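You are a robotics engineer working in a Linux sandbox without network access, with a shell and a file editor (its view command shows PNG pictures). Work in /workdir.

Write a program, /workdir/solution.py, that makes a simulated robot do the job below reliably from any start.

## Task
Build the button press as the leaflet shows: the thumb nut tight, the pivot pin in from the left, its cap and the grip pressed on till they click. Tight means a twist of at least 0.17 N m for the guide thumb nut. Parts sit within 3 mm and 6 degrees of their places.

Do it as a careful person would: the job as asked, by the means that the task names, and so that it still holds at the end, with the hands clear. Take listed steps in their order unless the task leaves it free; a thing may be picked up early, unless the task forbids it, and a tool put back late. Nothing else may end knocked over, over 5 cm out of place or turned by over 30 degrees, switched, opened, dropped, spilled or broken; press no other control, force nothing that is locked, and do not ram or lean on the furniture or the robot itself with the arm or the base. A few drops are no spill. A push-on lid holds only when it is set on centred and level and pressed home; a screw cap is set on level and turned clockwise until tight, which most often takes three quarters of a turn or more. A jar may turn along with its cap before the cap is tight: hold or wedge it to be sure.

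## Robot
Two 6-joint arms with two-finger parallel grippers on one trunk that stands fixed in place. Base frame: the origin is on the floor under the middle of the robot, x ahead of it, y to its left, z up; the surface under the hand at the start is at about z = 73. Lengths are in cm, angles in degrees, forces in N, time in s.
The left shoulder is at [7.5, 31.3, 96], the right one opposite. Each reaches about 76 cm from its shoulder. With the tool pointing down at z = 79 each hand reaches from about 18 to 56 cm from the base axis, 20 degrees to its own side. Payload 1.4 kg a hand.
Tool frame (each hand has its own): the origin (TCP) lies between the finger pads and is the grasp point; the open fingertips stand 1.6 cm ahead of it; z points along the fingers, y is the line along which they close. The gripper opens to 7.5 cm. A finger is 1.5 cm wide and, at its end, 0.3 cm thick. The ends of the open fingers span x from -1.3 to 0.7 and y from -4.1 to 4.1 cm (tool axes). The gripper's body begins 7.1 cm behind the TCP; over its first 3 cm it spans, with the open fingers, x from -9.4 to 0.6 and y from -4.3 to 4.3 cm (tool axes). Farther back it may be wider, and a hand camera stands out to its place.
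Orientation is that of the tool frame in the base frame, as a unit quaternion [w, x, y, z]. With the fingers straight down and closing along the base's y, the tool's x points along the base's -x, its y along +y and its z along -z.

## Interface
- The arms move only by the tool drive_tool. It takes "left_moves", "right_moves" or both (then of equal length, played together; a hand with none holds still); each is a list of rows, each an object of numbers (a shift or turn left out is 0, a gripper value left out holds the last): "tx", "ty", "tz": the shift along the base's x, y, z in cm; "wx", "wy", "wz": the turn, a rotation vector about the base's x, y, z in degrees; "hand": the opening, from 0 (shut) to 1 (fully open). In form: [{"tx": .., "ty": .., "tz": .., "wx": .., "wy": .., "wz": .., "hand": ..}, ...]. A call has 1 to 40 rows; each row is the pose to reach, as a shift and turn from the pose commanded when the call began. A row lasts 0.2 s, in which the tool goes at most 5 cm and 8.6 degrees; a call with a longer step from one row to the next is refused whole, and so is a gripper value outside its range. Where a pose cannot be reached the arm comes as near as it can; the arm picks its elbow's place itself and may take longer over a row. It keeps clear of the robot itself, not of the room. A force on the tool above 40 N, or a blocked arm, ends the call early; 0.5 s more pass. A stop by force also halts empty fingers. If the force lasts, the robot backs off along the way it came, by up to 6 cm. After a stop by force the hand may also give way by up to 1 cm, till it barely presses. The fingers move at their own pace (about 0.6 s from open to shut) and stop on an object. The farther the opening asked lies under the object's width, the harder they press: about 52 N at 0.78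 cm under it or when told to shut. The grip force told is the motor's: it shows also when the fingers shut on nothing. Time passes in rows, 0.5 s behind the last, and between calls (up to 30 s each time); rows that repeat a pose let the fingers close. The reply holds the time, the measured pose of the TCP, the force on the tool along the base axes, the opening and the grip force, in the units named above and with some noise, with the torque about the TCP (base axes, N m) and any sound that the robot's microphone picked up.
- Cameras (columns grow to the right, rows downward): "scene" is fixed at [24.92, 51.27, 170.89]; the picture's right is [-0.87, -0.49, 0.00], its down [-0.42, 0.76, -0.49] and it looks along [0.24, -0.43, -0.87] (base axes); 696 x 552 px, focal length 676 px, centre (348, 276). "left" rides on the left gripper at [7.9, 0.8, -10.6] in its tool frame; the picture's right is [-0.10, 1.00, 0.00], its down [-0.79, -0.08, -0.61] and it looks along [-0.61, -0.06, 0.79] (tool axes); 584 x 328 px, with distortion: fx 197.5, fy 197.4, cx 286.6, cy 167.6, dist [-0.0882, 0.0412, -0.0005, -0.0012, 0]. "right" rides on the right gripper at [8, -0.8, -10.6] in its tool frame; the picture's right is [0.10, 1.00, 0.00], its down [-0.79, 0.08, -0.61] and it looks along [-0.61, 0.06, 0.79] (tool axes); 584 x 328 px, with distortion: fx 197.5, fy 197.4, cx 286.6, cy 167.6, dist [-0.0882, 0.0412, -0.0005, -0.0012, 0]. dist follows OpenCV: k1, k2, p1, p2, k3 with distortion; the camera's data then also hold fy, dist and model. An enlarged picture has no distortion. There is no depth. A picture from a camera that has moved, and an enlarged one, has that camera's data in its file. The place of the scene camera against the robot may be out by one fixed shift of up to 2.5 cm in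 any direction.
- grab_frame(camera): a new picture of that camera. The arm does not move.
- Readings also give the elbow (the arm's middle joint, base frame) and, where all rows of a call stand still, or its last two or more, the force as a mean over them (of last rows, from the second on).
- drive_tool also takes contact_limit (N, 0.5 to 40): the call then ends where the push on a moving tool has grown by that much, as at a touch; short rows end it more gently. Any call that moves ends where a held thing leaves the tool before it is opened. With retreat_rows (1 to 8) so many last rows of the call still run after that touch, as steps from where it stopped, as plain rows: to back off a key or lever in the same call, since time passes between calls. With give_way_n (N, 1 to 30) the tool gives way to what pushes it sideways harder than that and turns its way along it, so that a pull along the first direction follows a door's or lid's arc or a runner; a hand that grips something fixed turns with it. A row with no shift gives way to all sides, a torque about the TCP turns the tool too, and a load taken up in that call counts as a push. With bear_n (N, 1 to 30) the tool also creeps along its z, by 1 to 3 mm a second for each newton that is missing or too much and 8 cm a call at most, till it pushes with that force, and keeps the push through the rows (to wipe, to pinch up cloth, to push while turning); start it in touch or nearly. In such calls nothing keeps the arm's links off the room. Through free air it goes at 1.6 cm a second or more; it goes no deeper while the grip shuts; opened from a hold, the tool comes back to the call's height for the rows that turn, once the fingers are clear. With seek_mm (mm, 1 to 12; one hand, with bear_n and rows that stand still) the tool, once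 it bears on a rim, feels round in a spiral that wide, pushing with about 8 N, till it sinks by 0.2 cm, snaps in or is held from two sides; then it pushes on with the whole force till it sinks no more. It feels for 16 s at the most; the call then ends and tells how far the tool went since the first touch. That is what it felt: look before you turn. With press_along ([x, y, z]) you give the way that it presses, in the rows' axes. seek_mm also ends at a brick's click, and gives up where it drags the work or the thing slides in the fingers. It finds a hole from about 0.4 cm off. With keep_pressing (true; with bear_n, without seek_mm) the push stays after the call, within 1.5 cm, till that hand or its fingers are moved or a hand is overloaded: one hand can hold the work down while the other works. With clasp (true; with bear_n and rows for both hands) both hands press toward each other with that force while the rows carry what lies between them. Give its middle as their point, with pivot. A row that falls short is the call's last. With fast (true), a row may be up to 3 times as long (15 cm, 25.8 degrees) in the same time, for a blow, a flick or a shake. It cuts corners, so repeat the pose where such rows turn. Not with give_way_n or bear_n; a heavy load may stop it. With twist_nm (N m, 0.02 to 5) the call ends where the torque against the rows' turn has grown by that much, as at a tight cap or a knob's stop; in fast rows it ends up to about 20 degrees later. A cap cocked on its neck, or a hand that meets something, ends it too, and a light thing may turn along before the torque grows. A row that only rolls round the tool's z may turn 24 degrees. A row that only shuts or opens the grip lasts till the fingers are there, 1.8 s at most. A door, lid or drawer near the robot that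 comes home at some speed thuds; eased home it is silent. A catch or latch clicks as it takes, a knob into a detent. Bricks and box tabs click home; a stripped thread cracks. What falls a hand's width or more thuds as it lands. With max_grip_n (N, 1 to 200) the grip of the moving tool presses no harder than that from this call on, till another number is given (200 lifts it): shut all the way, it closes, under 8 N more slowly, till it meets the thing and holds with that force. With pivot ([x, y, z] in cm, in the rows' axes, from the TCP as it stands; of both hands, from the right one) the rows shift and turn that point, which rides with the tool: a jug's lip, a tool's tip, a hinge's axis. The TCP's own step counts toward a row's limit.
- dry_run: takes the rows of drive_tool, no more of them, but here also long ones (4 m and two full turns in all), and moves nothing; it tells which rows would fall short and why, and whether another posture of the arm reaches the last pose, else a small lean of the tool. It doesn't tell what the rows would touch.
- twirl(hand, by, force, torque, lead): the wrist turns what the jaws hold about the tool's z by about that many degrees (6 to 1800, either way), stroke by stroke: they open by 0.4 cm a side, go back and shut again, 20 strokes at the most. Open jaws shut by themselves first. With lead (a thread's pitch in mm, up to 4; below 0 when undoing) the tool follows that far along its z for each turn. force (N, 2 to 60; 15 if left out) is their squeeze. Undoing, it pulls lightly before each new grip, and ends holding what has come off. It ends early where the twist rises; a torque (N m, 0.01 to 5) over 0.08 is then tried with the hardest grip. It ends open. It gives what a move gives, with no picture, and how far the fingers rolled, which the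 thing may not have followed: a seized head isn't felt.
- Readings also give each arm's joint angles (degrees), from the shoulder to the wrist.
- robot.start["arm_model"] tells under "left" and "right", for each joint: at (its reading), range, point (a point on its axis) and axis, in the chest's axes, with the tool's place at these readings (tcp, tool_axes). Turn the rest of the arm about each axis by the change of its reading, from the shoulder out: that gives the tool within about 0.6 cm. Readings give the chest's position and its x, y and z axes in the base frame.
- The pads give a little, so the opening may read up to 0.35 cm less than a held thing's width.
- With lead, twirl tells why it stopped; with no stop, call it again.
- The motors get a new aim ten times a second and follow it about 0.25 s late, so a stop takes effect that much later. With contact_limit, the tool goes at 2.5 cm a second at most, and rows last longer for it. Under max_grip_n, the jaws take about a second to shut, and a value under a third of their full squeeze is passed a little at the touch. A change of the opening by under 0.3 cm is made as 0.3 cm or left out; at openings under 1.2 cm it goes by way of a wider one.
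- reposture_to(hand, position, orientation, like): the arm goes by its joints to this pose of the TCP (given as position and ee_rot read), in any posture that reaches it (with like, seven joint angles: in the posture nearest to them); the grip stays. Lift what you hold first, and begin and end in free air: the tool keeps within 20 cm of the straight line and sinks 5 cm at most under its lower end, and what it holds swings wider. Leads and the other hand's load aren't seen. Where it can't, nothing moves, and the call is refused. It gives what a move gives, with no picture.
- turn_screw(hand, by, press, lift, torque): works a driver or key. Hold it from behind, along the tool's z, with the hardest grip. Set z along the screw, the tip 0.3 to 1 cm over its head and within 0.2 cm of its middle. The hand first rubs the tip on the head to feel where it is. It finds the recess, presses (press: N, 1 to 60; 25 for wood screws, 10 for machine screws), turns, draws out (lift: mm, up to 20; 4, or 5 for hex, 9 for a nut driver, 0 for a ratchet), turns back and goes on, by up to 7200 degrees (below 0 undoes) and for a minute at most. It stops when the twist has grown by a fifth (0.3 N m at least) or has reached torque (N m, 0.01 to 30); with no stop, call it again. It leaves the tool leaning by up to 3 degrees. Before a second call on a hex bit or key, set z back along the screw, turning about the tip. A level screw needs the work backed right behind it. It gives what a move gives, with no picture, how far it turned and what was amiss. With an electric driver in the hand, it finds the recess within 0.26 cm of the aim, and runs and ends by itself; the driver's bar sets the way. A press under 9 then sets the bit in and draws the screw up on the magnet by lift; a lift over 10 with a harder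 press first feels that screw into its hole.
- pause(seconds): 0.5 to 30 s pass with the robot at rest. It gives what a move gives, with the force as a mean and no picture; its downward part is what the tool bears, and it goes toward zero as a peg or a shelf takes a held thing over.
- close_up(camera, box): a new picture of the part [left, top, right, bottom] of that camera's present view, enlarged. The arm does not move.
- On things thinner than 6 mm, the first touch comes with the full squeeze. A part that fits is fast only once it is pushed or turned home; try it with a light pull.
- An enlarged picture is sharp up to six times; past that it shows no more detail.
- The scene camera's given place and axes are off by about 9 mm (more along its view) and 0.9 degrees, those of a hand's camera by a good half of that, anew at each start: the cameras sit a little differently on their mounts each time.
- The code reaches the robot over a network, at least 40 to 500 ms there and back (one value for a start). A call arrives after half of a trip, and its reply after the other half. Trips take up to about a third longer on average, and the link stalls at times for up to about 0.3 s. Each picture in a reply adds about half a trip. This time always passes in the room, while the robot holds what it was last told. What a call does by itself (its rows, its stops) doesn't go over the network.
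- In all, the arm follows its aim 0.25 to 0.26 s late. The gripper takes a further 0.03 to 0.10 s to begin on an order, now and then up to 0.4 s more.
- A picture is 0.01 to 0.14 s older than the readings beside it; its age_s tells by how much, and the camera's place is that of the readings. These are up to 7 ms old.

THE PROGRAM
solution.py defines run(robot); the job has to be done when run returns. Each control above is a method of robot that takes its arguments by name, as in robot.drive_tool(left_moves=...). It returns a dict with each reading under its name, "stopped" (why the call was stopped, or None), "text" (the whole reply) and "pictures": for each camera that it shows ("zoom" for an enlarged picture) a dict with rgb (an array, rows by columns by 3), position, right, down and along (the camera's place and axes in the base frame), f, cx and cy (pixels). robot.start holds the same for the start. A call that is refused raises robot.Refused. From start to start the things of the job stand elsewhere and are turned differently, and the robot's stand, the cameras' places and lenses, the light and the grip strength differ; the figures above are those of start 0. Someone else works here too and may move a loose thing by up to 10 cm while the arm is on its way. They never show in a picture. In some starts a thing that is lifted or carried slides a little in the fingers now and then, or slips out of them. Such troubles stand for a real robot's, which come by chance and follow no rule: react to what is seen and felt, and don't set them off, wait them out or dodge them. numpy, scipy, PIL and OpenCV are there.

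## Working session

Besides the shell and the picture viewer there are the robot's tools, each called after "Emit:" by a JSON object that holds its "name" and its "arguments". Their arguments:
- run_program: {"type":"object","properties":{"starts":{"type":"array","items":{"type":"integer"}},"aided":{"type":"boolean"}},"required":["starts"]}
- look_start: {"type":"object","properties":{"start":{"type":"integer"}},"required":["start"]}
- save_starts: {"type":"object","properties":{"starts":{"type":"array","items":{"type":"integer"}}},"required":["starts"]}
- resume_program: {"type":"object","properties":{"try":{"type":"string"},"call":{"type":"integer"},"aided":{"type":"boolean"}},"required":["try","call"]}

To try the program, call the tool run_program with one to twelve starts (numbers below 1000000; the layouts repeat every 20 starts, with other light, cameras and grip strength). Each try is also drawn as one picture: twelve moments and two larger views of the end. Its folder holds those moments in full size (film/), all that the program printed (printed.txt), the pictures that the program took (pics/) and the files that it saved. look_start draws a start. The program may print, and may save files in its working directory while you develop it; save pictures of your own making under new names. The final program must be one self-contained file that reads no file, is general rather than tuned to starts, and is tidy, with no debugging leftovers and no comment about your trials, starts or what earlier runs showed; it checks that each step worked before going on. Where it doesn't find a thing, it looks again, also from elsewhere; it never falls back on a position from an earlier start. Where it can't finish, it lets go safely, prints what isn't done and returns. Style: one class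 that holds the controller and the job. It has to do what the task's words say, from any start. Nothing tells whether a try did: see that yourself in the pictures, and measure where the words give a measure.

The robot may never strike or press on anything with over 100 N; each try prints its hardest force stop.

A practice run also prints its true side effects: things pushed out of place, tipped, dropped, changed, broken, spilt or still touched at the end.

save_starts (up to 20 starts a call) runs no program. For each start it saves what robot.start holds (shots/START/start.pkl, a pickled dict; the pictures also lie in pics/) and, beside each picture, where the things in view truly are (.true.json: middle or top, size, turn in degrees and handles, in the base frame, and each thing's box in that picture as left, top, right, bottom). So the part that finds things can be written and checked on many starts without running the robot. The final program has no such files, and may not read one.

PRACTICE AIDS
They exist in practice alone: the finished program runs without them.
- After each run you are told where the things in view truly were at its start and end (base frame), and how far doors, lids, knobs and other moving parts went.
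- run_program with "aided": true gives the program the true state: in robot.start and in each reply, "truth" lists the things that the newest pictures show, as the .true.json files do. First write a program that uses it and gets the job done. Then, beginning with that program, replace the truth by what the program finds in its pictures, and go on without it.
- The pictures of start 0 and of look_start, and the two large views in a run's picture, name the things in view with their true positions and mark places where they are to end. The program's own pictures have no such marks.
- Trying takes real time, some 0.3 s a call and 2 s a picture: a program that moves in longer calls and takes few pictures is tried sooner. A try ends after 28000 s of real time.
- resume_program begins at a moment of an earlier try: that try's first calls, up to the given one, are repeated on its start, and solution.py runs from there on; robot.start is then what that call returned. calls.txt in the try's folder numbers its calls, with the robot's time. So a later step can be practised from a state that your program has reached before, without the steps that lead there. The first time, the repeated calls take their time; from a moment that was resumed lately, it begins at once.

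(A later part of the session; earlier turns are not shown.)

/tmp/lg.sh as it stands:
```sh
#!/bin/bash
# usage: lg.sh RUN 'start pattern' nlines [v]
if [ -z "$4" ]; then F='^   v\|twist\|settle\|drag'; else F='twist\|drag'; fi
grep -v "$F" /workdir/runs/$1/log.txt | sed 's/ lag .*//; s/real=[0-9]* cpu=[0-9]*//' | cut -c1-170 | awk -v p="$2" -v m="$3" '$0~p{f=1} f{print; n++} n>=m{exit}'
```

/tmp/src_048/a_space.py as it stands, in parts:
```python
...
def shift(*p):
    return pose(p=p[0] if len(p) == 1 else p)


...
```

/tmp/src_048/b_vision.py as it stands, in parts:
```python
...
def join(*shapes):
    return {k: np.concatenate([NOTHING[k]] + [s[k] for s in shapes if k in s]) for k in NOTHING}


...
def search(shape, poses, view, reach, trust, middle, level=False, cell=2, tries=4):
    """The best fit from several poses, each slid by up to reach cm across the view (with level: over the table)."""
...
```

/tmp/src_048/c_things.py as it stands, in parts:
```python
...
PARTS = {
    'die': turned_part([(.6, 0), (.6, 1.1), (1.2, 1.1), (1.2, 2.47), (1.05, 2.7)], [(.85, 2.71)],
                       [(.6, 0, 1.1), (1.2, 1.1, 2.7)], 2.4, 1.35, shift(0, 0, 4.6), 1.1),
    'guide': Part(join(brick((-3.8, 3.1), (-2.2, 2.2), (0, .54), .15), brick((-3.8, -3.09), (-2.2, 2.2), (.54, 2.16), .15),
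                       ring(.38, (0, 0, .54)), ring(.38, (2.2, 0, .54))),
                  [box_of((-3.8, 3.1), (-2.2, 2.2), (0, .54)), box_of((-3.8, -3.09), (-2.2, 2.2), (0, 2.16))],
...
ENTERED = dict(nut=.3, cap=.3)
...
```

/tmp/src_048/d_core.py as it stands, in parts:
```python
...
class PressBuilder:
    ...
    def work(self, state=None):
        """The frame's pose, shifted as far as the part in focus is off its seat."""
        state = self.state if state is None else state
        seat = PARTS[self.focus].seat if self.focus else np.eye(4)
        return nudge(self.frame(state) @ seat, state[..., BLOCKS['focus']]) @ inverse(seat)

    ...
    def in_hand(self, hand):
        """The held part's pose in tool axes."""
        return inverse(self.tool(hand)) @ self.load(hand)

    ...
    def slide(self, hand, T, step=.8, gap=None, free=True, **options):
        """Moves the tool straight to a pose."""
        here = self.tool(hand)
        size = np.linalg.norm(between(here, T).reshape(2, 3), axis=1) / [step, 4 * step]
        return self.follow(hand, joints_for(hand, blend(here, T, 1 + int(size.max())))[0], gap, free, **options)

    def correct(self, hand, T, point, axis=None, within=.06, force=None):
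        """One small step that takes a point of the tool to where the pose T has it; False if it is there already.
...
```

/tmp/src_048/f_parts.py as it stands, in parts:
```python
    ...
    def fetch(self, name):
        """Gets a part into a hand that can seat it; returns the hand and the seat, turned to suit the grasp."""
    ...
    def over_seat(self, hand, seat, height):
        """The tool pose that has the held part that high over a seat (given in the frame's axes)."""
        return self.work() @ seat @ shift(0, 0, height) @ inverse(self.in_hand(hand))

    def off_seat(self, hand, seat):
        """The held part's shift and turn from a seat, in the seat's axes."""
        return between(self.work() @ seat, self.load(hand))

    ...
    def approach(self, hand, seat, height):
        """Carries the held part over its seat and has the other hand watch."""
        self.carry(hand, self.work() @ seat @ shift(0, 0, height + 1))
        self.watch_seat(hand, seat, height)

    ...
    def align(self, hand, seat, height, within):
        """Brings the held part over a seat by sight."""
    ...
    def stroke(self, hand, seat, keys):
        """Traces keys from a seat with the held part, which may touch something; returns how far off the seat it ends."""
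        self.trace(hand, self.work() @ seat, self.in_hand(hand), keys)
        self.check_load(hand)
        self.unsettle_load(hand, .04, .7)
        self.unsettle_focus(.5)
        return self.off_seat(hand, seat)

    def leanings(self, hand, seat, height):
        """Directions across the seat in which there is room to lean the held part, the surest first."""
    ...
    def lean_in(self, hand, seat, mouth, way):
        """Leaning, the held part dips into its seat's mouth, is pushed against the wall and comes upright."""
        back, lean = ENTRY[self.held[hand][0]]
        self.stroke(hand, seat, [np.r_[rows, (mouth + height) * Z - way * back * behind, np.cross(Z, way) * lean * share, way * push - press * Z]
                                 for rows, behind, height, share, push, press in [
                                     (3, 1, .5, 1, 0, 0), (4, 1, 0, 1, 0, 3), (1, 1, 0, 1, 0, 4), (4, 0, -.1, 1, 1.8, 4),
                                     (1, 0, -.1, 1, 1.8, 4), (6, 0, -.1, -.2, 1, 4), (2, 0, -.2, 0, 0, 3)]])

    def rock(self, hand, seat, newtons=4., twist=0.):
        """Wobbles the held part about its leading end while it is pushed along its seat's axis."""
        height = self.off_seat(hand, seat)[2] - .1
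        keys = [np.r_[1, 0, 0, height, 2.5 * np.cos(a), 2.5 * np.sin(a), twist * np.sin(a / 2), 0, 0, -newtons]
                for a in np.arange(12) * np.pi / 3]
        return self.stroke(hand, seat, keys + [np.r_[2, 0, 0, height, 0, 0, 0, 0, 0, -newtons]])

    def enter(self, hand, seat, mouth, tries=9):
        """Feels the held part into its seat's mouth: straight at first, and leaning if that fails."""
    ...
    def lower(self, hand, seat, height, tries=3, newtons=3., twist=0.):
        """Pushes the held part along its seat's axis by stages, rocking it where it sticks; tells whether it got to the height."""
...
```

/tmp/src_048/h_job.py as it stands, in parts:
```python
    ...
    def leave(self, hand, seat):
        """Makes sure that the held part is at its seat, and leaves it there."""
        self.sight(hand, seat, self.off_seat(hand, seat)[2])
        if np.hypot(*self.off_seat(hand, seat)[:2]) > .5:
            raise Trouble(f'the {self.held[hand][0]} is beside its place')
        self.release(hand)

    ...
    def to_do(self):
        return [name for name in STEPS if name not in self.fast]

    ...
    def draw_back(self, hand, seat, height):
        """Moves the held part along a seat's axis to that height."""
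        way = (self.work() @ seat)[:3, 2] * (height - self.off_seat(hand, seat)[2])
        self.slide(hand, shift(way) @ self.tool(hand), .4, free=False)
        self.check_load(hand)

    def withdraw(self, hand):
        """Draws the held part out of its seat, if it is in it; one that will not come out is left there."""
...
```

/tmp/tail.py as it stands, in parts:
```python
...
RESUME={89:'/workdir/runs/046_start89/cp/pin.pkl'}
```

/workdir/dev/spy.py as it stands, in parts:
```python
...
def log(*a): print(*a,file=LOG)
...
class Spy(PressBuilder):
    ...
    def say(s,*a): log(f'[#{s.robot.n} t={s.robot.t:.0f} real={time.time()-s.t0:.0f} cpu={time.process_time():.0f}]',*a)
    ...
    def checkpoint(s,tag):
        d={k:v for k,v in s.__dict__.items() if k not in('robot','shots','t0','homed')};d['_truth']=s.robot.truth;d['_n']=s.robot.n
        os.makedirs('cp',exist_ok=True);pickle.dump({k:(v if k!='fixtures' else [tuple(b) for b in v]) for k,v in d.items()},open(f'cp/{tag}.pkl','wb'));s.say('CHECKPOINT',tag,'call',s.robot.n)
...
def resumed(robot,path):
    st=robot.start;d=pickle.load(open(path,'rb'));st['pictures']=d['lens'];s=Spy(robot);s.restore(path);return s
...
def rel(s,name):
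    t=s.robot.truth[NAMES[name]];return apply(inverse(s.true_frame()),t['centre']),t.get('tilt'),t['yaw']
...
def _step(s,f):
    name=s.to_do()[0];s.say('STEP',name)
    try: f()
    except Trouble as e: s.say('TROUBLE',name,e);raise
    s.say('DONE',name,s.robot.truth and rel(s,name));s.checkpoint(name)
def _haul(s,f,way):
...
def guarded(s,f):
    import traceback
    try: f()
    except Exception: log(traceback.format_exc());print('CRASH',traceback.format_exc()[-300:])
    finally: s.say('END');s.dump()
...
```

View /tmp/a.png

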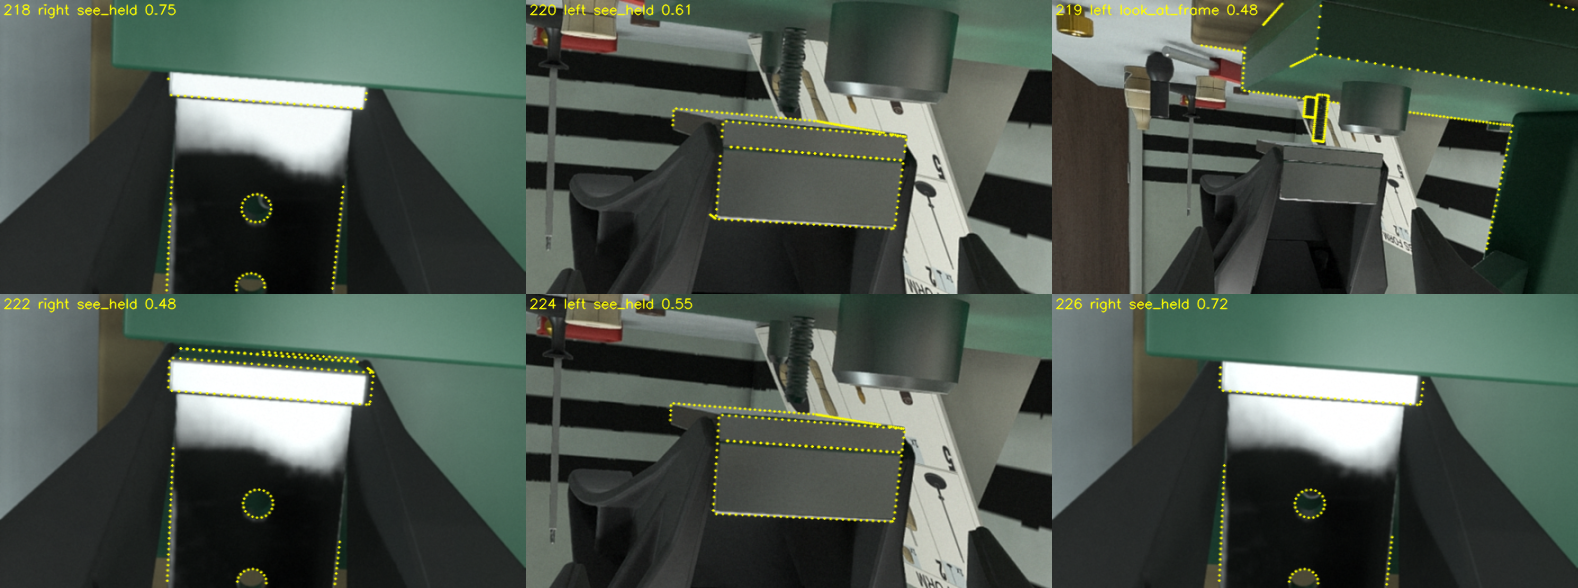

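```bash
cd /workdir; cat > /tmp/ent.py <<'E'
import sys,re,glob
for b in sys.argv[1:]:
    rows={}
    for d in sorted(glob.glob(f'/workdir/runs/{b}_start*')):
        try: L=open(d+'/log.txt').read().splitlines()
        except: continue
        step=None;n0=None
        for l in L:
            m=re.match(r'\[#(\d+) .*?\] (\w+) ?(.*)',l)
            if not m: continue
            n,k,r=int(m[1]),m[2],m[3]
            if k=='STEP': step=r
            if k in('take','retake'): n0=n
            if k=='enter' and n0: rows.setdefault(step,[]).append(f"{d.split('start')[1]}:{n-n0}"+('!' if 'TROUBLE' in r else ''));n0=n
    print(b)
    for k,v in rows.items(): print('  ',k,' '.join(v))
E
python /tmp/ent.py 045 046 047 048
```

```text
045
   die 61:19 64:34 66:22 69:32 71:79 73:20 74:18 77:13 79:32
   guide 66:55 71:42 74:41 77:12
   nut 66:9 71:20 77:19
   bush 66:12 71:12 77:19
   pin 66:19 71:21 77:14 77:103
   cap 66:79 71:50 77:26
046
   die 81:17 82:16 84:9 86:12 88:20 89:28 93:28 94:12 99:12
   guide 81:21 82:74 84:39 86:20 88:41 89:74 93:29 94:41 99:40
   nut 81:47 81:40 82:15 84:16 86:12 88:12 89:33 93:54 94:45 99:12
   bush 81:11 82:16 84:38 86:12 88:12 89:37 93:40 94:12 99:12
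   pin 81:47 82:22 84:19 86:21 88:21 89:63 93:21 94:20 99:21
   cap 81:35 82:34 84:42 86:33 88:27 89:38 89:29 93:34 94:31 99:33
047
   die 100:16 102:25 103:13 105:114 110:122 111:44 112:86 115:23 116:42 117:13 87:38 89:41
   guide 100:29 102:35 103:38 105:12 110:110 111:20 112:9 115:16 116:32 117:29 89:28
   nut 100:20 102:10 103:40 105:19 110:76 111:20 112:18 115:13 116:19 117:18 89:21
   bush 100:20 102:20 103:29 105:12 110:55 111:12 115:52 116:11 117:16 89:19
   pin 100:22 102:19 105:21 110:21 111:20 115:21 116:23 117:22 89:38
   cap 100:45 102:33 105:28 110:75 111:32 115:32 116:35 117:43 89:220
048
   die 103:29 110:79 112:34 121:22 124:51 126:20 128:28 133:59 134:90 138:50 139:111 87:22
   guide 103:22 110:25! 110:206! 110:125 112:57 121:20 124:48 126:144! 126:20 128:71 133:155! 133:128 134:159! 134:155 138:23 139:12 87:17
   nut 103:15 110:87 112:50 121:28 124:19 126:16 128:21 133:32 134:21 138:21 139:12 87:19
   bush 103:18 110:17 112:11 121:12 124:15 126:12 128:29 133:14 134:18 138:49 139:32 87:18
   pin 103:20 110:15 112:21 121:40 124:21 126:17 128:22 133:21 134:29 138:18 139:21 87:21
   cap 103:46 110:43 112:49 121:36 124:54 124:29 124:32 124:34 124:27 124:31 124:40 124:26 124:31 126:40 128:32 133:41 134:34 138:44 139:33 87:31
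```

```bash
cd /workdir; sed -n 55,135p src/c_things.py; grep -n "def give" -A14 src/a_space.py; grep -n "STIFFNESS" src/a_space.py | head -3
```

```text
    shape = join(lathe(profile, smooth=smooth), *[ring(r, (0, 0, z)) for r, z in rings])
    return Part(shape, [post(r, z) for r, *z in posts], profile[-1][1], width, (0, 0, hold), seat, depth, None)


PARTS = {
    'die': turned_part([(.6, 0), (.6, 1.1), (1.2, 1.1), (1.2, 2.47), (1.05, 2.7)], [(.85, 2.71)],
                       [(.6, 0, 1.1), (1.2, 1.1, 2.7)], 2.4, 1.35, shift(0, 0, 4.6), 1.1),
    'guide': Part(join(brick((-3.8, 3.1), (-2.2, 2.2), (0, .54), .15), brick((-3.8, -3.09), (-2.2, 2.2), (.54, 2.16), .15),
                       ring(.38, (0, 0, .54)), ring(.38, (2.2, 0, .54))),
                  [box_of((-3.8, 3.1), (-2.2, 2.2), (0, .54)), box_of((-3.8, -3.09), (-2.2, 2.2), (0, 2.16))],
                  2.16, 4.4, (-3.35, 0, .3), shift(STUD[0], 0, 5.7), 2.15, (0, 180)),
    'nut': turned_part([(.64, 0), (.64, .75), (1.265, .75), (1.265, 1.8), (1.17, 1.9)], [(.43, 1.91), (.33, -.01)],
                       [(.64, 0, .75), (1.265, .75, 1.9)], 2.53, .65, shift(STUD[0], 0, 6.24), 1.61),
    'bush': turned_part([(.9, 0), (.99, .1), (.99, 2.88), (1.4, 2.88), (1.4, 3.51), (1.325, 3.6)], [(.85, 3.61), (.75, -.01)],
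                        [(1, 0, 2.88), (1.4, 2.88, 3.6)], 2.8, 2.2, shift(0, 0, 14.62), 2.88),
    'spring': Part(coil(.97, .26, [0, .55, 6.45, 7], [.11, .13, 2.27, 2.29]), [post(1.1, (0, 2.4))],
                   2.4, 2.2, (0, 0, .6), shift(0, 0, 18.22), 0., None),
    'ram': turned_part([(.54, 0), (.695, .2), (.695, 9), (1.3, 9), (1.3, 9.88), (1.2, 10)], [],
                       [(.7, 0, 9), (1.3, 9, 10)], 2.6, 8.5, shift(0, 0, 11.62), 9.7),
    'lever': Part(join(brick((-.8, .8), (-7.76, 1.8), (0, 2), .2), ring(.46, (.8, 0, 1), X), ring(.46, (-.8, 0, 1), X),
                       lathe([(.49, 7.76), (.49, 16.83), (.36, 17)], (0, 0, 1), -Y)),
                  [box_of((-.8, .8), (-7.76, 1.8), (0, 2)), box_of((-.5, .5), (-17, -7.76), (.5, 1.5))],
                  2., 1.6, (0, -5.2, .45), shift(0, PIVOT[1], 21.8), 2.4, (90, -90)),
    'pin': turned_part([(.32, 0), (.4, .1), (.4, 5), (1.01, 5), (1.01, 6.29), (.9, 6.4)], [],
                       [(.4, 0, 5), (1.01, 5, 6.4)], 2.02, 5.15, along(-X, PIVOT + 3.05 * X), 5.),
    'cap': turned_part([(1.01, 0), (1.01, 1), (1, 1.45), (.8, 1.7)], [(.85, 1.71), (.42, -.01)], [(1.01, 0, 1.7)],
                       2.02, .3, along(X, PIVOT + 1.95 * X), 1.1, True),
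    'grip': turned_part([(1.09, 0), (1.09, 4.03), (1.5, 4.86), (1.65, 5.54), (1.39, 6.61), (.58, 7.2)], [(.52, -.01)],
                        [(1.09, 0, 4.2), (1.6, 4.2, 7.2)], 2.18, 1.9, along(-Y, PIVOT - 13 * Y), 4., True)}

KNOB = PARTS['grip']._replace(width=3.3, hold=(0, 0, 4.4))  # the grip, held by its ball
PINCH = np.array([0, 0, .8])
MOST_LEAD = 9.6  # degrees; with a joint's aim farther ahead, the arm counts as blocked
FINGERTIP = np.array([0, 0, 1.6])
FIRM_TWIST = .3  # N m

# A stance is the x and y of the frame's middle and its heading; at home both hands reach every seat.
HOME, HOME_SPREAD = np.array([47., -9, -85]), np.array([3.5, 6, 8])
STANCE_CM = np.array([1, 1, .2])
BASE_RIM = wire(loop(*WOOD[:2], 2), 2.5)['edges'][:, :3]
FEET = np.array(loop((-7.5, 11), (-4.5, 13), 0)[:4])
FRAME_WEIGHT, FRICTION, PAYLOAD = 25., .9, 14.
FOOT_LOADS = np.array([(FRAME_WEIGHT, *loads) for loads in product((0, 1.5, 3, 5.5, 8), repeat=4)
                       if 0 <= FRAME_WEIGHT - sum(loads) <= PAYLOAD])
GRASP_BEARS = np.array([1.6, .45, 1.6])  # N m about the tool's axes
HAUL_GRASPS = np.array([pose(tool_axes(spin, tilt), at) for tilt in range(-20, 81, 10)
                        for at, spins in (((0, 5.5, 21), (0, 90, 180, -90)), ((0, .2, 15.8), (90, -90))) for spin in spins])
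BASE_HOLDS = np.array([pose(tool_axes(spin, tilt, roll), (x, y, WOOD[2][1])) @ shift(-FINGERTIP) for spin in range(0, 181, 30)
                       for x, y in ((-7, -4.5), (-2, -4.8), (6, -4.8), (11, -4.8)) for tilt in (0, 15, 30) for roll in (-45, 0, 45)])

TILT = dict(die=-30, guide=-25, nut=0, pin=20, cap=20)  # liked between the tool's z and the part's -z
LIFT = dict(die=2., pin=3.3)  # out of the die block
RELEASE = dict(bush=.9, nut=1.6)  # height over the seat at which the fingers open
SQUEEZE = dict(spring=10)
WEIGHT = dict(die=.65, guide=1.6, nut=.4, bush=.5, spring=.1, ram=1.45, lever=2.7, pin=.5, cap=.1, grip=.4)  # N
ENTRY = dict(die=(.2, 10), guide=(.1, -6), nut=(.1, -8), bush=(.3, 10), pin=(.12, 10),
             cap=(.12, -10))  # cm short of the middle and degrees of lean with which a part first touches
ENTERED = dict(nut=.3, cap=.3)
DRIFT = {**dict.fromkeys(PARTS, (.12, .12, .5, 1.5, 1.5, .01)), 'guide': (.12, .12, .5, 1.5, 1.5, 2),
         'spring': (.4, .4, .1, .3, .3, .01), 'lever': (.08, .15, .3, 1.5, 1, 2.5),
         'grip': (.3, .1, .5, 1.5, 2, .01)}  # by how much a part that was left at its seat may be off, in its own axes
SEATED_BELOW, SEATED_WITHIN = dict(nut=.9, grip=1.), dict(spring=.55, lever=.2, grip=1.)  # cm, if not the usual
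REST_TURNS = dict(guide=range(0, 360, 45), lever=range(-60, 61, 30), grip=range(-60, 61, 30))
HANDY = np.array([42, 35, TABLE])  # for the left hand
DETOUR = 2.  # cost of setting a part down on the way
SEATED_BY = dict(guide=['right'], pin=['left'], cap=['right'])  # at home, only this hand gets to the seat

BLOCK_SIZE = (-8.5, 8.5), (-3, 3), (0, 3.2)
BLOCK_HOLES = np.array([(x, 0, 4.5) for x in (0, -5.5, 5.5)])
PARTS['block'] = Part(brick(*BLOCK_SIZE), [box_of(*BLOCK_SIZE)], 3.2, 6., (0, 0, 0), None, 0., (0,))
STEPS = 'die', 'guide', 'nut', 'bush', 'spring', 'ram', 'lever', 'pin', 'cap', 'grip'
LIKELY, SURE = .42, .62  # scores of a match
TALLEST = 10.  # of the loose things
BUSY = .006  # clutter that bare table does not reach
ALIKE = 'nut', 'bush', 'spring', 'cap'  # small and round, so that one may be taken for another from afar
IN_BLOCK = dict(die=2.08, pin=.8)  # height at which they stand in the die block
TINT = dict(block='yellow', bush='yellow', nut='yellow', lever='red', cap='black', grip='black')  # all others are grey


def frame_at(stances, level):
    at = np.concatenate([stances[..., :2], 0 * stances[..., 2:] + level], -1)
172:def give(hand, q, point, force, torque=(0, 0, 0)):
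173-    """Degrees by which the joints' aims must lead so that a point of the tool pushes with that force."""
174-    J = jacobian(hand, q, point)
175-    return np.degrees((np.degrees(J[:3]).T @ force / 100 + J[3:].T @ torque) / STIFFNESS)
176-
177-
178-def tool_axes(yaw, tilt, roll=0):
179-    """Fingers down, tilted forward toward the heading yaw, and rolled about themselves."""
180-    return turn(2, yaw) @ turn(1, -np.asarray(tilt, float)) @ turn(2, roll) @ FINGERS_DOWN
181-
182-
183-FINGER = np.array([  # z, lowest x, thickness
184-    (1.6, -.6, .35), (1.1, -1.05, .42), (.5, -1.6, .52), (-.4, -2.45, .68), (-1.4, -3.4, .85),
185-    (-2.6, -4.65, 1.45), (-3.9, -6, 2.1), (-5.2, -7.35, 2.7), (-6.5, -8.7, 3.3)])
186-FINGER_EDGE = .65
110:STIFFNESS = np.array([80., 80, 80, 10, 10, 10])
175:    return np.degrees((np.degrees(J[:3]).T @ force / 100 + J[3:].T @ torque) / STIFFNESS)
```

```bash
cd /workdir; diff /tmp/src_046/d_core.py src/d_core.py | cut -c1-200; diff /tmp/src_046/f_parts.py src/f_parts.py | grep -n "align\|enter\|settle\|rock" | cut -c1-200
```

```text
7a8,9
> ARM_DOUBT = [1, 1, 1, 2.5, 2.5, 3] + [.1] * 6 + [PLAY] * 6 + [.4, .4, .4, .5, .5, .5] + [0] * 6
> FIRST_DOUBT = np.array(ARM_DOUBT * 2 + [1.5, 1.5, 2, 1, 1, 1] + [5, 5, .2, .1, .1, 10] + [0] * 6)
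8a11
> USUAL_LAG = np.array([[-.45, -.9, -.5, -.6, -.55, -.3], [.45, .7, .6, .5, .55, .3]])  # degrees, turning down and up
14,16c17
<         self.state = np.zeros(6 * len(BLOCKS))
<         arm = [1, 1, 1, 2.5, 2.5, 3] + [.1] * 6 + [PLAY] * 6 + [.4, .4, .4, .5, .5, .5] + [0] * 6
<         self.spread = np.diag(np.array(arm * 2 + [1.5, 1.5, 2, 1, 1, 1] + [5, 5, .2, .1, .1, 10] + [0] * 6) ** 2)
---
>         self.state, self.spread = 0 * FIRST_DOUBT, np.diag(FIRST_DOUBT ** 2)
21c22
<         self.lag = {hand: np.array([[-.45, -.9, -.6, -.5, -.55, -.3], [.45, .7, .5, .6, .55, .3]]) for hand in SIDE}
---
>         self.lag = {hand: USUAL_LAG.copy() for hand in SIDE}
236c237,238
<             rolled = [eye @ pose(turn(2, a)) @ inverse(eye) @ T for a in (0, -2.5, 2.5, -5, 5)]
---
>             rolled = [eye @ pose(turn(2, a), 2.3 * step * Z) @ inverse(eye) @ T
>                       for a in (0, -2.5, 2.5, -5, 5) for step in np.arange(-(reach // 2), reach // 2 + 1)]
358c360
<         margin = 3.
---
>         margin, ceiling = 3., forward(hand, ends)[:, 2, 3].max() + 3
361,363c363,365
<             """How far a load is from where it could fall off the table."""
<             x, y = forward(hand, qs)[:, :2, 3].T
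<             return np.minimum(x - TABLE_FRONT - 3, 50 - np.abs(y)) * (hand in self.held)
---
>             """How far a load is from where it could fall off the table, or far."""
>             x, y, z = forward(hand, qs)[:, :3, 3].T
>             return np.c_[x - TABLE_FRONT - 3, 50 - np.abs(y), ceiling - z] * (hand in self.held)
372c374
<                                for world, at_ends in worlds], 0) & (inland(part) > min(0, inland(ends).min()) - 1)
---
>                                for world, at_ends in worlds], 0) & (inland(part) > np.minimum(inland(ends).min(0), 0) - 1).all(1)
387c389
<             margin, width = max(3 - attempt / 200, 1.2), min(12 + attempt / 4, 45)
---
>             margin, width, ceiling = max(3 - attempt / 200, 1.2), min(12 + attempt / 4, 45), ceiling + .06
446a449,455
>     def burden(self, hand, q):
>         """By how much the joints' aims must lead to bear the held part."""
>         if hand not in self.held:
>             return np.zeros(6)
>         name = self.held[hand][0]
>         return give(hand, q, apply(self.in_hand(hand), balance_of(name)), WEIGHT[name] * Z)
> 
448c457
<         """Joint aims that lead the joints through qs by as much as their friction holds them back."""
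---
>         """Joint aims that lead the joints through qs by as much as their friction and their load hold them back."""
457c466
<             aims.append(np.clip(aim, LOWEST, HIGHEST))
---
>             aims.append(np.clip(aim + self.burden(hand, at), LOWEST, HIGHEST))
466c475
<             lag, lead = self.lag[hand], self.lead(hand)
---
>             lag, lead = self.lag[hand], self.lead(hand) - self.burden(hand, self.joints(hand))
490a500
>         self.lag[hand] = np.clip(self.lag[hand], USUAL_LAG - .5, USUAL_LAG + .5)
610c620
<             good += self.see_frame(self.look(hand, centre, 13), 4. if good < 2 else 0.)
---
>             good += self.see_frame(self.look(hand, centre, 13), 5. if good < 2 else 0.)
```

```bash
cd /workdir; /tmp/lg.sh 048_start139 'STEP die' 75 v
```

```text
[#114 t=176 ] STEP die
[#114 t=176 ] plan die left 35 w 2.4 skew 0 cost 4.1 (array([45., 17.]), array([0., 0., 1.]))
   v74 die loose 0.57 [ 0.19 -0.   -0.01]
   v75 die loose 0.60 [-0.06 -0.    0.02]
   v76 left held True 0.50 [ 0.04 -0.09  0.09] [-0.31  0.12  0.05]
[#123 t=196 ] take left die True gap 2.28 [-24.  60.  60.  29.  14.  19.]
   v77 left held True 0.61 [ 0.05 -0.04  0.1 ] [0.17 0.08 0.  ]
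[#129 t=206 ] set_down ['left'] None
[#129 t=206 ] plan die left 40 w 2.4 skew 0 cost 2.0 None
   v78 die loose 0.73 [-0.02  0.06  0.03]
   v79 die loose 0.71 [ 0.01 -0.02 -0.01]
   v80 left held True 0.80 [-0.05 -0.06 -0.  ] [-0.12 -0.07 -0.19]
[#140 t=221 ] take left die True gap 2.24 [  0.  64.  70.  66. -35.  58.]
   v81 left frame ok 0.64 [ 0.03  0.01 -0.01 -0.01  0.   -0.04]
   v82 left held None 0.00 [-0.   -0.   -0.01] [-0.    0.    0.01]
   settle in 4
   v83 left frame ok 0.61 [ 0.01  0.   -0.   -0.    0.   -0.  ]
   v84 left held None 0.00 [ 0.01 -0.   -0.  ] [-0.01  0.   -0.01]
   settle in 4
   #156 rock [-0.17  0.27  1.26] -> [-0.18  0.19  1.34  0.43  0.71  0.01]
   v85 left frame ok 0.61 [ 0.01  0.   -0.01 -0.   -0.   -0.01]
   v86 left held None 0.00 [0.01 0.   0.02] [ 0.01 -0.03 -0.  ]
   settle in 4
   v87 left frame ok 0.65 [ 0.02  0.   -0.    0.    0.   -0.01]
   v88 left held None 0.00 [ 0.02 -0.02 -0.  ] [-0.   -0.   -0.02]
   settle in 4
   v89 left frame ok 0.61 [-0. -0. -0. -0. -0. -0.]
   v90 left held None 0.00 [-0.   -0.   -0.02] [-0.01  0.01  0.01]
   settle in 4
   v91 left frame ok 0.62 [-0.   -0.   -0.   -0.   -0.    0.01]
   v92 left held None 0.00 [0.02 0.01 0.02] [ 0.   -0.02 -0.02]
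   settle in 4
   v93 left frame ok 0.61 [ 0.01  0.   -0.   -0.    0.   -0.01]
   v94 left held None 0.00 [0.   0.   0.01] [ 0. -0. -0.]
   settle in 4
   #189 rock [-0.32  0.11  1.09] -> [-0.18  0.34  1.23  0.14  0.49 -0.33]
   v95 left frame ok 0.64 [ 0.   -0.   -0.    0.   -0.   -0.01]
   v96 left held None 0.00 [ 0.06 -0.09  0.01] [-0.02 -0.01 -0.11]
   settle in 4
   v97 left frame ok 0.61 [ 0.    0.   -0.   -0.    0.   -0.01]
   v98 left held None 0.00 [ 0.  0. -0.] [ 0.   -0.01  0.  ]
   settle in 4
   v99 left frame ok 0.62 [-0. -0. -0.  0. -0. -0.]
   v100 left held None 0.00 [0.01 0.   0.02] [ 0.   -0.01 -0.02]
   settle in 4
   #210 lean_in [-0.03  0.01  1.32] -> [ 0.3   0.    1.18 -0.03 -0.43  0.22]
   #211 rock [0.3  0.   1.18] -> [ 0.08  0.14  1.16  0.11 -0.16  0.04]
   v101 left frame ok 0.64 [ 0. -0. -0.  0. -0.  0.]
   v102 left held None 0.00 [0.   0.   0.01] [ 0.   -0.01 -0.  ]
   settle in 4
   v103 left frame ok 0.61 [ 0.    0.   -0.    0.   -0.   -0.01]
   v104 left held None 0.00 [0.01 0.01 0.02] [ 0.   -0.02 -0.  ]
   settle in 4
   #227 rock [ 0.13 -0.09  1.07] -> [ 0.11  0.04  1.16  0.42 -0.16  0.25]
   v105 left frame ok 0.65 [-0. -0. -0. -0.  0.  0.]
   v106 left held None 0.00 [-0.   -0.   -0.01] [-0.01  0.01  0.  ]
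   settle in 4
   v107 left frame ok 0.61 [ 0.01  0.   -0.   -0.    0.   -0.01]
   v108 left held None 0.00 [0.01 0.   0.01] [ 0.   -0.02 -0.  ]
   settle in 3
   v109 left frame ok 0.61 [ 0.  0. -0. -0.  0. -0.]
   v110 left held None 0.00 [0.   0.   0.01] [ 0.01 -0.01  0.01]
   v111 left frame ok 0.64 [-0.01 -0.   -0.    0.   -0.    0.  ]
   v112 left held None 0.00 [0.01 0.01 0.03] [ 0.02 -0.05 -0.  ]
   settle in 4
   #251 lean_in [-0.34  0.02  1.58] -> [-0.06 -0.14  0.03  0.39  0.28  0.41]
[#251 t=333 ] enter ['left'] None
[#251 t=333 ] lower ['left'] True
   v113 left frame ok 0.63 [ 0.01  0.   -0.01  0.   -0.   -0.01]
   v114 left held None 0.00 [0.01 0.01 0.02] [ 0.01 -0.04 -0.01]
[#256 t=338 ] leave ['left'] None
   v115 left frame ok 0.57 [-0.01 -0.    0.    0.    0.01  0.03]
   v116 left focus die True 0.79 [-0.    0.02 -0.01 -0.06  0.06 -0.  ]
[#260 t=344 ] see_seated ['die'] True
[#260 t=344 ] DONE die (array([-0.1 ,  0.02,  5.9 ]), 0, 39.0)
```

```bash
cd /workdir; grep " lag " runs/048_start139/log.txt | head -12 | cut -c1-200; echo; grep " lag " runs/048_start133/log.txt | head -24 | cut -c1-200; echo; for b in 045 046 047 048; do echo $b $(cat runs/${b}_start*/log.txt | grep -c "settle in 4") $(cat runs/${b}_start*/log.txt | grep -c "settle in 3") $(cat runs/${b}_start*/log.txt | grep -c " held "); done
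```

```text
   #156 rock [-0.17  0.27  1.26] -> [-0.18  0.19  1.34  0.43  0.71  0.01] lag [-0.3 -1.4 -0.4 -0.6] [0.5 0.8 0.7 0.2]
   #189 rock [-0.32  0.11  1.09] -> [-0.18  0.34  1.23  0.14  0.49 -0.33] lag [-0.3 -1.6 -0.4 -1.1] [0.5 0.7 0.7 0.3]
   #210 lean_in [-0.03  0.01  1.32] -> [ 0.3   0.    1.18 -0.03 -0.43  0.22] lag [-0.4 -1.6 -0.3 -1. ] [0.4 0.8 1.  0.1]
   #211 rock [0.3  0.   1.18] -> [ 0.08  0.14  1.16  0.11 -0.16  0.04] lag [-0.4 -1.6 -0.3 -1. ] [0.4 0.8 1.  0.1]
   #227 rock [ 0.13 -0.09  1.07] -> [ 0.11  0.04  1.16  0.42 -0.16  0.25] lag [-0.4 -1.7 -0.1 -0.8] [0.4 1.  0.8 0.1]
   #251 lean_in [-0.34  0.02  1.58] -> [-0.06 -0.14  0.03  0.39  0.28  0.41] lag [-0.4 -1.8 -0.4 -1. ] [0.3 0.9 0.7 0.4]
   #312 rock [-0.09  0.02  1.76] -> [ 0.01  0.01  0.79  0.07 -1.63  0.14] lag [-0.3 -0.7 -0.7 -0.7] [0.6 1.1 0.5 0.5]
   #313 lower [0.01 0.01 0.79] -> [-0.03  0.07 -0.16  0.21 -1.15  0.15] lag [-0.3 -0.7 -0.7 -0.7] [0.6 1.1 0.5 0.5]
   #360 rock [ 0.03 -0.17  1.59] -> [ 0.1   0.01  0.77 -0.2  -0.41  0.13] lag [-0.4 -0.7 -0.6 -0.2] [0.5 1.3 0.3 0.5]
   #491 rock [-0.08 -0.21  2.77] -> [-0.16 -0.18  2.75 -0.53  0.42  0.14] lag [-0.5 -0.9 -0.5 -0.7] [0.4 0.8 0.6 0.3]
   #492 rock [-0.16 -0.18  2.75] -> [-0.13 -0.08  2.75  0.18  0.42  0.49] lag [-0.5 -0.9 -0.5 -0.7] [0.4 0.8 0.6 0.3]
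   #503 rock [-0.06 -0.05  2.75] -> [-0.06 -0.02  2.73  0.26 -0.14  0.18] lag [-0.5 -0.9 -0.5 -0.6] [0.4 0.7 0.6 0.4]

   #312 rock [0.04 0.08 1.14] -> [-0.4  -0.07  1.08 -0.41  0.49 -0.33] lag [-0.6 -1.1 -0.1 -0.6] [0.4 0.4 0.9 1. ]
   #333 rock [0.05 0.22 1.1 ] -> [-0.29  0.14  1.04 -0.49  1.54 -0.12] lag [-0.6 -1.  -0.4 -0.3] [0.3 0.9 0.8 0.7]
   #349 lean_in [0.02 0.06 1.33] -> [ 0.11 -0.18  0.12 -1.04  0.21 -0.03] lag [-0.7 -1.2 -0.7 -0.3] [0.2 1.2 0.7 0.8]
   #402 rock [-0.03 -0.16  2.14] -> [-0.08 -0.13  2.11 -0.64  0.3  -0.33] lag [-0.5 -0.5 -0.5 -0.5] [0.6 1.  0.5 0.7]
   #413 rock [-0.12 -0.13  2.21] -> [ 0.09 -0.08  2.21 -0.23 -0.11 -0.49] lag [-0.6 -0.7 -0.5 -0.3] [0.5 0.9 0.5 0.7]
   #428 lean_in [ 0.   -0.15  2.35] -> [ 0.12  0.16  2.17  0.31  0.04 -0.08] lag [-0.6 -0.8 -0.4 -0.5] [0.5 0.8 0.5 0.3]
   #429 rock [0.12 0.16 2.17] -> [ 0.12  0.13  2.16  0.2  -0.11 -0.23] lag [-0.6 -0.8 -0.4 -0.5] [0.5 0.8 0.5 0.3]
   #449 rock [ 0.17 -0.05  2.14] -> [ 0.1  -0.04  2.12  0.12  0.1   0.01] lag [-0.6 -0.8 -0.4 -0.7] [0.5 0.7 0.5 0.3]
   #466 lean_in [-0.01  0.02  2.37] -> [0.05 0.24 2.21 0.81 0.18 0.28] lag [-0.7 -1.  -0.4 -0.8] [0.3 0.6 0.5 0.4]
   #467 rock [0.05 0.24 2.21] -> [ 0.1   0.16  2.12  0.36 -0.34 -0.12] lag [-0.7 -1.  -0.4 -0.8] [0.3 0.6 0.5 0.4]
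   #478 rock [-0.11 -0.11  2.15] -> [-0.02 -0.07  2.07 -0.22  0.3   0.1 ] lag [-0.6 -0.9 -0.4 -0.8] [0.6 0.8 0.5 0.4]
   #496 lean_in [0.04 0.02 2.38] -> [-0.15 -0.15  2.35 -0.16  1.06  0.07] lag [-0.6 -0.9 -0.4 -0.7] [0.6 0.9 0.5 0.3]
   #516 rock [-0.2  -0.09  2.24] -> [-0.01 -0.01  2.24 -0.26 -0.08 -0.49] lag [-0.7 -1.  -0.7 -0.6] [0.4 0.9 0.4 0.4]
   #534 lean_in [-0.1   0.06  2.49] -> [-0.02 -0.02  2.15  0.09  0.47 -0.1 ] lag [-0.7 -1.  -0.7 -0.4] [0.4 0.9 0.4 0.1]
   #535 rock [-0.02 -0.02  2.15] -> [ 0.02 -0.04  2.15 -0.23  0.09 -0.12] lag [-0.7 -1.  -0.7 -0.4] [0.4 0.9 0.4 0.1]
   #626 rock [-0.17 -0.09  2.1 ] -> [ 0.04 -0.03  2.07 -0.13 -0.19 -0.16] lag [-0.6 -0.9 -0.9 -0.6] [0.3 0.9 0.4 0.2]
   #636 rock [0.18 0.08 2.14] -> [ 0.13  0.07  2.12 -0.2   0.22 -0.16] lag [-0.6 -0.8 -0.9 -0.5] [0.3 1.1 0.4 0.3]
   #655 lean_in [-0.09  0.13  2.43] -> [ 0.07  0.09  2.1  -0.19 -0.03 -0.36] lag [-0.6 -0.8 -1.  -0.5] [0.3 1.2 0.2 0.3]
   #656 rock [0.07 0.09 2.1 ] -> [ 0.09  0.08  2.11  0.02 -0.11 -0.32] lag [-0.6 -0.8 -1.  -0.5] [0.3 1.2 0.2 0.3]
   #676 rock [ 0.   -0.11  2.12] -> [ 0.2  -0.01  2.07 -0.46 -0.03 -0.38] lag [-0.6 -0.8 -1.  -0.3] [0.4 1.1 0.2 0.3]
   #694 lean_in [0.15 0.06 2.51] -> [ 0.11  0.21  2.22  0.47 -0.21 -0.04] lag [-0.6 -1.  -1.  -0.2] [0.4 1.  0.2 0.6]
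   #695 rock [0.11 0.21 2.22] -> [ 0.21  0.2   2.13 -0.02 -0.21 -0.5 ] lag [-0.6 -1.  -1.  -0.2] [0.4 1.  0.2 0.6]
   #706 rock [0.1 0.  2.2] -> [ 0.15 -0.03  2.12  0.05  0.05  0.04] lag [-0.6 -0.9 -1.  -0.2] [0.5 1.1 0.2 0.8]
   #725 lean_in [0.15 0.09 2.43] -> [-0.14 -0.01  1.16 -0.07 -0.07  0.09] lag [-0.6 -0.9 -0.7 -0.7] [0.4 1.1 0.3 0.4]

045 107 64 450
046 243 141 961
047 325 128 1188
048 406 168 1732
```

```bash
cd /workdir; ls runs/048_start139 | head -20; head -c 1500 runs/048_start139/calls.txt; ls dev /tmp/*.py | tr '\n' ' '
```

```text
calls.txt
cp
film
film.png
log.txt
pics
printed.txt
shots.pkl
solution.py
v
1 5.4 s drive_tool
2 9.7 s drive_tool
3 9.8 s close_up
4 11.9 s close_up
5 13.4 s close_up
6 18.9 s drive_tool
7 19.2 s close_up
8 19.5 s close_up
9 25.7 s drive_tool
10 25.8 s close_up
11 32.4 s drive_tool
12 32.5 s close_up
13 35.7 s drive_tool
14 35.9 s close_up
15 41.7 s drive_tool
16 41.9 s close_up
17 47.2 s drive_tool
18 54.0 s drive_tool
19 54.2 s close_up
20 54.5 s close_up
21 59.7 s drive_tool
22 59.9 s close_up
23 65.0 s drive_tool
24 65.1 s close_up
25 67.9 s drive_tool
26 68.0 s close_up
27 73.2 s drive_tool
28 73.4 s close_up
29 79.7 s drive_tool
30 79.8 s close_up
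31 81.2 s close_up
32 81.8 s close_up
33 83.1 s close_up
34 83.4 s close_up
35 83.7 s close_up
36 84.7 s close_up
37 85.0 s close_up
38 85.4 s close_up
39 86.0 s close_up
40 88.0 s close_up
41 89.8 s close_up
42 91.4 s close_up
43 93.0 s close_up
44 94.3 s close_up
45 96.7 s close_up
46 98.2 s close_up
47 100.4 s close_up
48 101.1 s close_up
49 103.0 s close_up
50 103.4 s close_up
51 104.0 s close_up
52 104.3 s close_up
53 104.6 s close_up
54 105.2 s close_up
55 105.6 s close_up
56 105.9 s close_up
57 106.4 s close_up
58 106.7 s close_up
59 107.0 s close_up
60 107.6 s close_up
61 115.4 s drive_tool
62 115.6 s close_up
63 117.8 s drive_tool
64 119.4 s drive_tool
65 121.5 s drive_tool
66 123.6 s drive_tool
67 125.7 s drive_tool
68 127.1 s drive_tool
69 128.7 s drive_tool
70 129.6 s drive_tool
71 130.6 s drive_tool
72 132.2 s drive_tool
73 138.7 s drive_tool
74 138.8 s close_up
75 140.9 s close_up
76 141/tmp/arr.py /tmp/ba.py /tmp/c1.py /tmp/c2.py /tmp/e1.py /tmp/e2.py /tmp/e3.py /tmp/e4.py /tmp/e5.py /tmp/e6.py /tmp/ed.py /tmp/ent.py /tmp/f.py /tmp/fm.py /tmp/fr.py /tmp/g.py /tmp/g1.py /tmp/g2.py /tmp/g3.py /tmp/g4.py /tmp/g5.py /tmp/g6.py /tmp/g7.py /tmp/h.py /tmp/ids.py /tmp/k.py /tmp/kp.py /tmp/lag.py /tmp/leaf.py /tmp/m.py /tmp/map.py /tmp/p.py /tmp/q1.py /tmp/q2.py /tmp/r.py /tmp/r87.py /tmp/rel.py /tmp/sp.py /tmp/st.py /tmp/t.py /tmp/t1.py /tmp/t2.py /tmp/t3.py /tmp/t4.py /tmp/tail.py /tmp/tf.py /tmp/tr.py /tmp/v.py /tmp/x.py  dev: __pycache__ ba.py ba2.py base.py ed.py emu.py flag full.py geom.py kin.py lay.py mont.py off.py plot.py probe.py res.py selfc.py show.py sol.py spy.py surv.py t1.py t10.py t11.py t12.py t13.py t14.py t15.py t16.py t17.py t18.py t19.py t2.py t3.py t4.py t5.py t6.py t7.py t7b.py t8.py t9.py views.py vis.py 
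```

```bash
cd /workdir; cat res.sh dev/res.py dev/full.py build.py; ls runs/048_start133/cp runs/048_start139/cp runs/048_start134/cp; grep -n "STUD" src/c_things.py | head -5; cat dev/ed.py
```

```text
#!/bin/bash
# res.sh RUN TAG : build a resume solution
cd /workdir; s=${1##*start}; (cat dev/res.py; echo "RESUME={$s:'/workdir/runs/$1/cp/$2.pkl'}"; [ -n "$3" ] && cat $3) > /tmp/tail.py; python build.py /tmp/tail.py; grep "CHECKPOINT $2 " runs/$1/log.txt
def run(robot):
    import re,glob
    cv2.setNumThreads(1)
    start=re.search(r'start(\d+)',os.getcwd()).group(1)
    s=resumed(robot,RESUME[int(start)]);guarded(s,s.build)
def run(robot):
    cv2.setNumThreads(1);s=Spy(robot);guarded(s,s.build)
#!/usr/bin/env python3
"""build.py [tail.py]: src/*.py -> dev/sol.py and solution.py (with the dev tail if given)"""
import sys,glob
code=''.join(open(f).read() for f in sorted(glob.glob('/workdir/src/*.py')))
open('/workdir/dev/sol.py','w').write(code)
if len(sys.argv)>1: code+='\n\n'+open('/workdir/dev/spy.py').read()+'\n'+open(sys.argv[1]).read()
open('/workdir/solution.py','w').write(code)
runs/048_start133/cp:
bush.pkl
cap.pkl
die.pkl
grip.pkl
guide.pkl
home.pkl
lever.pkl
nut.pkl
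pin.pkl
ram.pkl
ready.pkl
spring.pkl

runs/048_start134/cp:
bush.pkl
cap.pkl
die.pkl
fail_travel_2167.pkl
fail_travel_2173.pkl
fail_travel_2179.pkl
fail_travel_2185.pkl
fail_travel_2191.pkl
fail_travel_2207.pkl
fail_travel_2213.pkl
fail_travel_2219.pkl
fail_travel_2225.pkl
fail_travel_2231.pkl
grip.pkl
guide.pkl
home.pkl
lever.pkl
nut.pkl
pin.pkl
ram.pkl
ready.pkl
spring.pkl

runs/048_start139/cp:
bush.pkl
cap.pkl
die.pkl
grip.pkl
guide.pkl
home.pkl
lever.pkl
nut.pkl
pin.pkl
ram.pkl
ready.pkl
spring.pkl
13:STUD = np.array([6.64, 0, 7.85])
28:    shapes += [lathe([(r, deck), (r, at[2])], (at[0], 0, 0)) for r, at in ((.27, STUD), (.3, DOWEL))]
47:               post(.3, (5.7, STUD[2]), STUD[0]), post(.3, (5.7, DOWEL[2]), DOWEL[0])]
65:                  2.16, 4.4, (-3.35, 0, .3), shift(STUD[0], 0, 5.7), 2.15, (0, 180)),
67:                       [(.64, 0, .75), (1.265, .75, 1.9)], 2.53, .65, shift(STUD[0], 0, 6.24), 1.61),
import re,glob
def sub(old,new,count=1):
    hits=[f for f in sorted(glob.glob('/workdir/src/*.py')) if old in open(f).read()]
    assert len(hits)>=1,('not found',old[:80])
    n=sum(open(f).read().count(old) for f in hits)
    assert count is None or n==count,('count',n,old[:80])
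    for f in hits:
        t=open(f).read();open(f,'w').write(t.replace(old,new))
def method(name,new):
    """replace a method (or remove it if new is empty)"""
    for f in sorted(glob.glob('/workdir/src/*.py')):
        t=open(f).read();m=re.search(r'^(    @staticmethod\n)?    def '+name+r'\(.*?(?=^    (?:def |@|# -----)|^def |^class |\Z)',t,re.S|re.M)
        if m:
            tail=m.group(0)[len(m.group(0).rstrip('\n')):]
            open(f,'w').write(t[:m.start()]+(new.strip('\n')+tail if new else '')+t[m.end():]);return
    raise AssertionError(name)
def after(name,new):
    for f in sorted(glob.glob('/workdir/src/*.py')):
        t=open(f).read();m=re.search(r'^    def '+name+r'\(.*?(?=^    (?:def |@|# -----)|^def |^class |\Z)',t,re.S|re.M)
        if m:
            body=m.group(0).rstrip('\n');tail=m.group(0)[len(body):]
            open(f,'w').write(t[:m.start()]+body+'\n\n'+new.strip('\n')+tail+t[m.end():]);return
    raise AssertionError(name)
```

```bash
cd /workdir; cat > /tmp/enttest.py <<'E'
def spiral(s,hand,seat,mouth,radius,press,wobble,turns=4,per=8,drag=0.):
    keys=[np.r_[2,0,0,mouth-.1,0,0,0,0,0,-press]]
    a0=s.random.uniform(0,7)
    for i in range(1,turns*per+1):
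        a=a0+2*np.pi*i/per;r=radius*(.25+.75*i/(turns*per))
        keys.append(np.r_[1,r*np.cos(a),r*np.sin(a),mouth-.1,wobble*np.cos(1.6*a),wobble*np.sin(1.6*a),0,-drag*np.sin(a),drag*np.cos(a),-press])
    keys.append(np.r_[2,0,0,mouth-.1,0,0,0,0,0,-press])
    return s.stroke(hand,seat,keys)
def rosette(s,hand,seat,mouth,radius,press,drag):
    keys=[np.r_[2,0,0,mouth-.1,0,0,0,0,0,-press]]
    a0=s.random.uniform(0,7)
    for i in range(9):
        a=a0+i*np.radians(160);w=np.array([np.cos(a),np.sin(a)])
        keys+= [np.r_[1,0,0,mouth-.1,0,0,0,drag*w,-press]][:i>0]+[np.r_[3,radius*w,mouth-.1,0,0,0,drag*w,-press]]
    keys.append(np.r_[2,0,0,mouth-.1,0,0,0,0,0,-press])
    return s.stroke(hand,seat,keys)
def straight(s,hand,seat,mouth):
    axis=(s.work()@seat)[:3,2]
    s.correct(hand,s.over_seat(hand,seat,mouth-.15),s.in_hand(hand)[:3,3],axis,force=-axis)
def trial(s,name,rounds):
    hand,seat=s.fetch(name);mouth=PARTS[name].depth
    s.approach(hand,seat,mouth)
    S=dict(straight=lambda:straight(s,hand,seat,mouth),
       sp3=lambda:spiral(s,hand,seat,mouth,.3,1.5,0),
       sp5=lambda:spiral(s,hand,seat,mouth,.5,2,0),
       sp3w=lambda:spiral(s,hand,seat,mouth,.3,2.5,2),
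       ros=lambda:rosette(s,hand,seat,mouth,.3,2,.4),
       lean=lambda:s.lean_in(hand,seat,mouth,s.leanings(hand,seat,mouth)[s.random.integers(2)]))
    R={k:[] for k in S};deep=mouth-ENTERED.get(name,.4)
    for r in range(rounds):
        for k,f in S.items():
            s.align(hand,seat,mouth+.3,.06);b=s.off_seat(hand,seat)
            f();m=off=s.off_seat(hand,seat)
            for least in (-.2,.1,.2):
                if deep<off[2]<mouth-least and np.hypot(*off[:2])<.6: off=s.rock(hand,seat,twist=3*(name=='guide'))
            R[k].append(int(off[2]<=deep));log('TRIAL',k,b[:3],m[:3],off[:3],R[k][-1])
            s.draw_back(hand,seat,mouth+.7)
            if s.off_seat(hand,seat)[2]<mouth+.2: s.withdraw(hand)
            s.slide(hand,s.over_seat(hand,seat@shift(s.random.normal(size=3)*[.2,.2,0]),mouth+.7),.4)
    print(name,R)
def run(robot):
    import re
    cv2.setNumThreads(1)
    start=re.search(r'start(\d+)',os.getcwd()).group(1)
    s=resumed(robot,RESUME[int(start)]);guarded(s,lambda:trial(s,s.to_do()[0],8))
E
./res.sh 048_start133 die /tmp/enttest.py
```

```text
[#358 t=446 real=646 cpu=81] CHECKPOINT die call 358
[#1446 t=1989 real=2584 cpu=302] CHECKPOINT die call 1446
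```

```bash
cd /workdir; python - <<'E'
t=open('dev/spy.py').read()
t=t.replace("""s.say('DONE',name,s.robot.truth and rel(s,name));s.checkpoint(name)""","""s.say('DONE',name,s.robot.truth and rel(s,name));s.checkpoint(name+'2'*('grip' in s.fast and name=='die'))""")
open('dev/spy.py','w').write(t)
t=open('/tmp/enttest.py').read()
t=t.replace("""    print(name,R)""","""    print(name,R)
    s.enter(hand,seat,mouth);s.lower(hand,seat,0,4,twist=4*(name=='guide'));s.leave(hand,seat);s.fast.add(name)""")
t=t.replace("lambda:trial(s,s.to_do()[0],8)","lambda:(trial(s,'die',5),trial(s,'guide',8))")
open('/tmp/enttest.py','w').write(t)
E
./res.sh 048_start133 home /tmp/enttest.py
```

```text
[#280 t=361 real=567 cpu=76] CHECKPOINT home call 280
```

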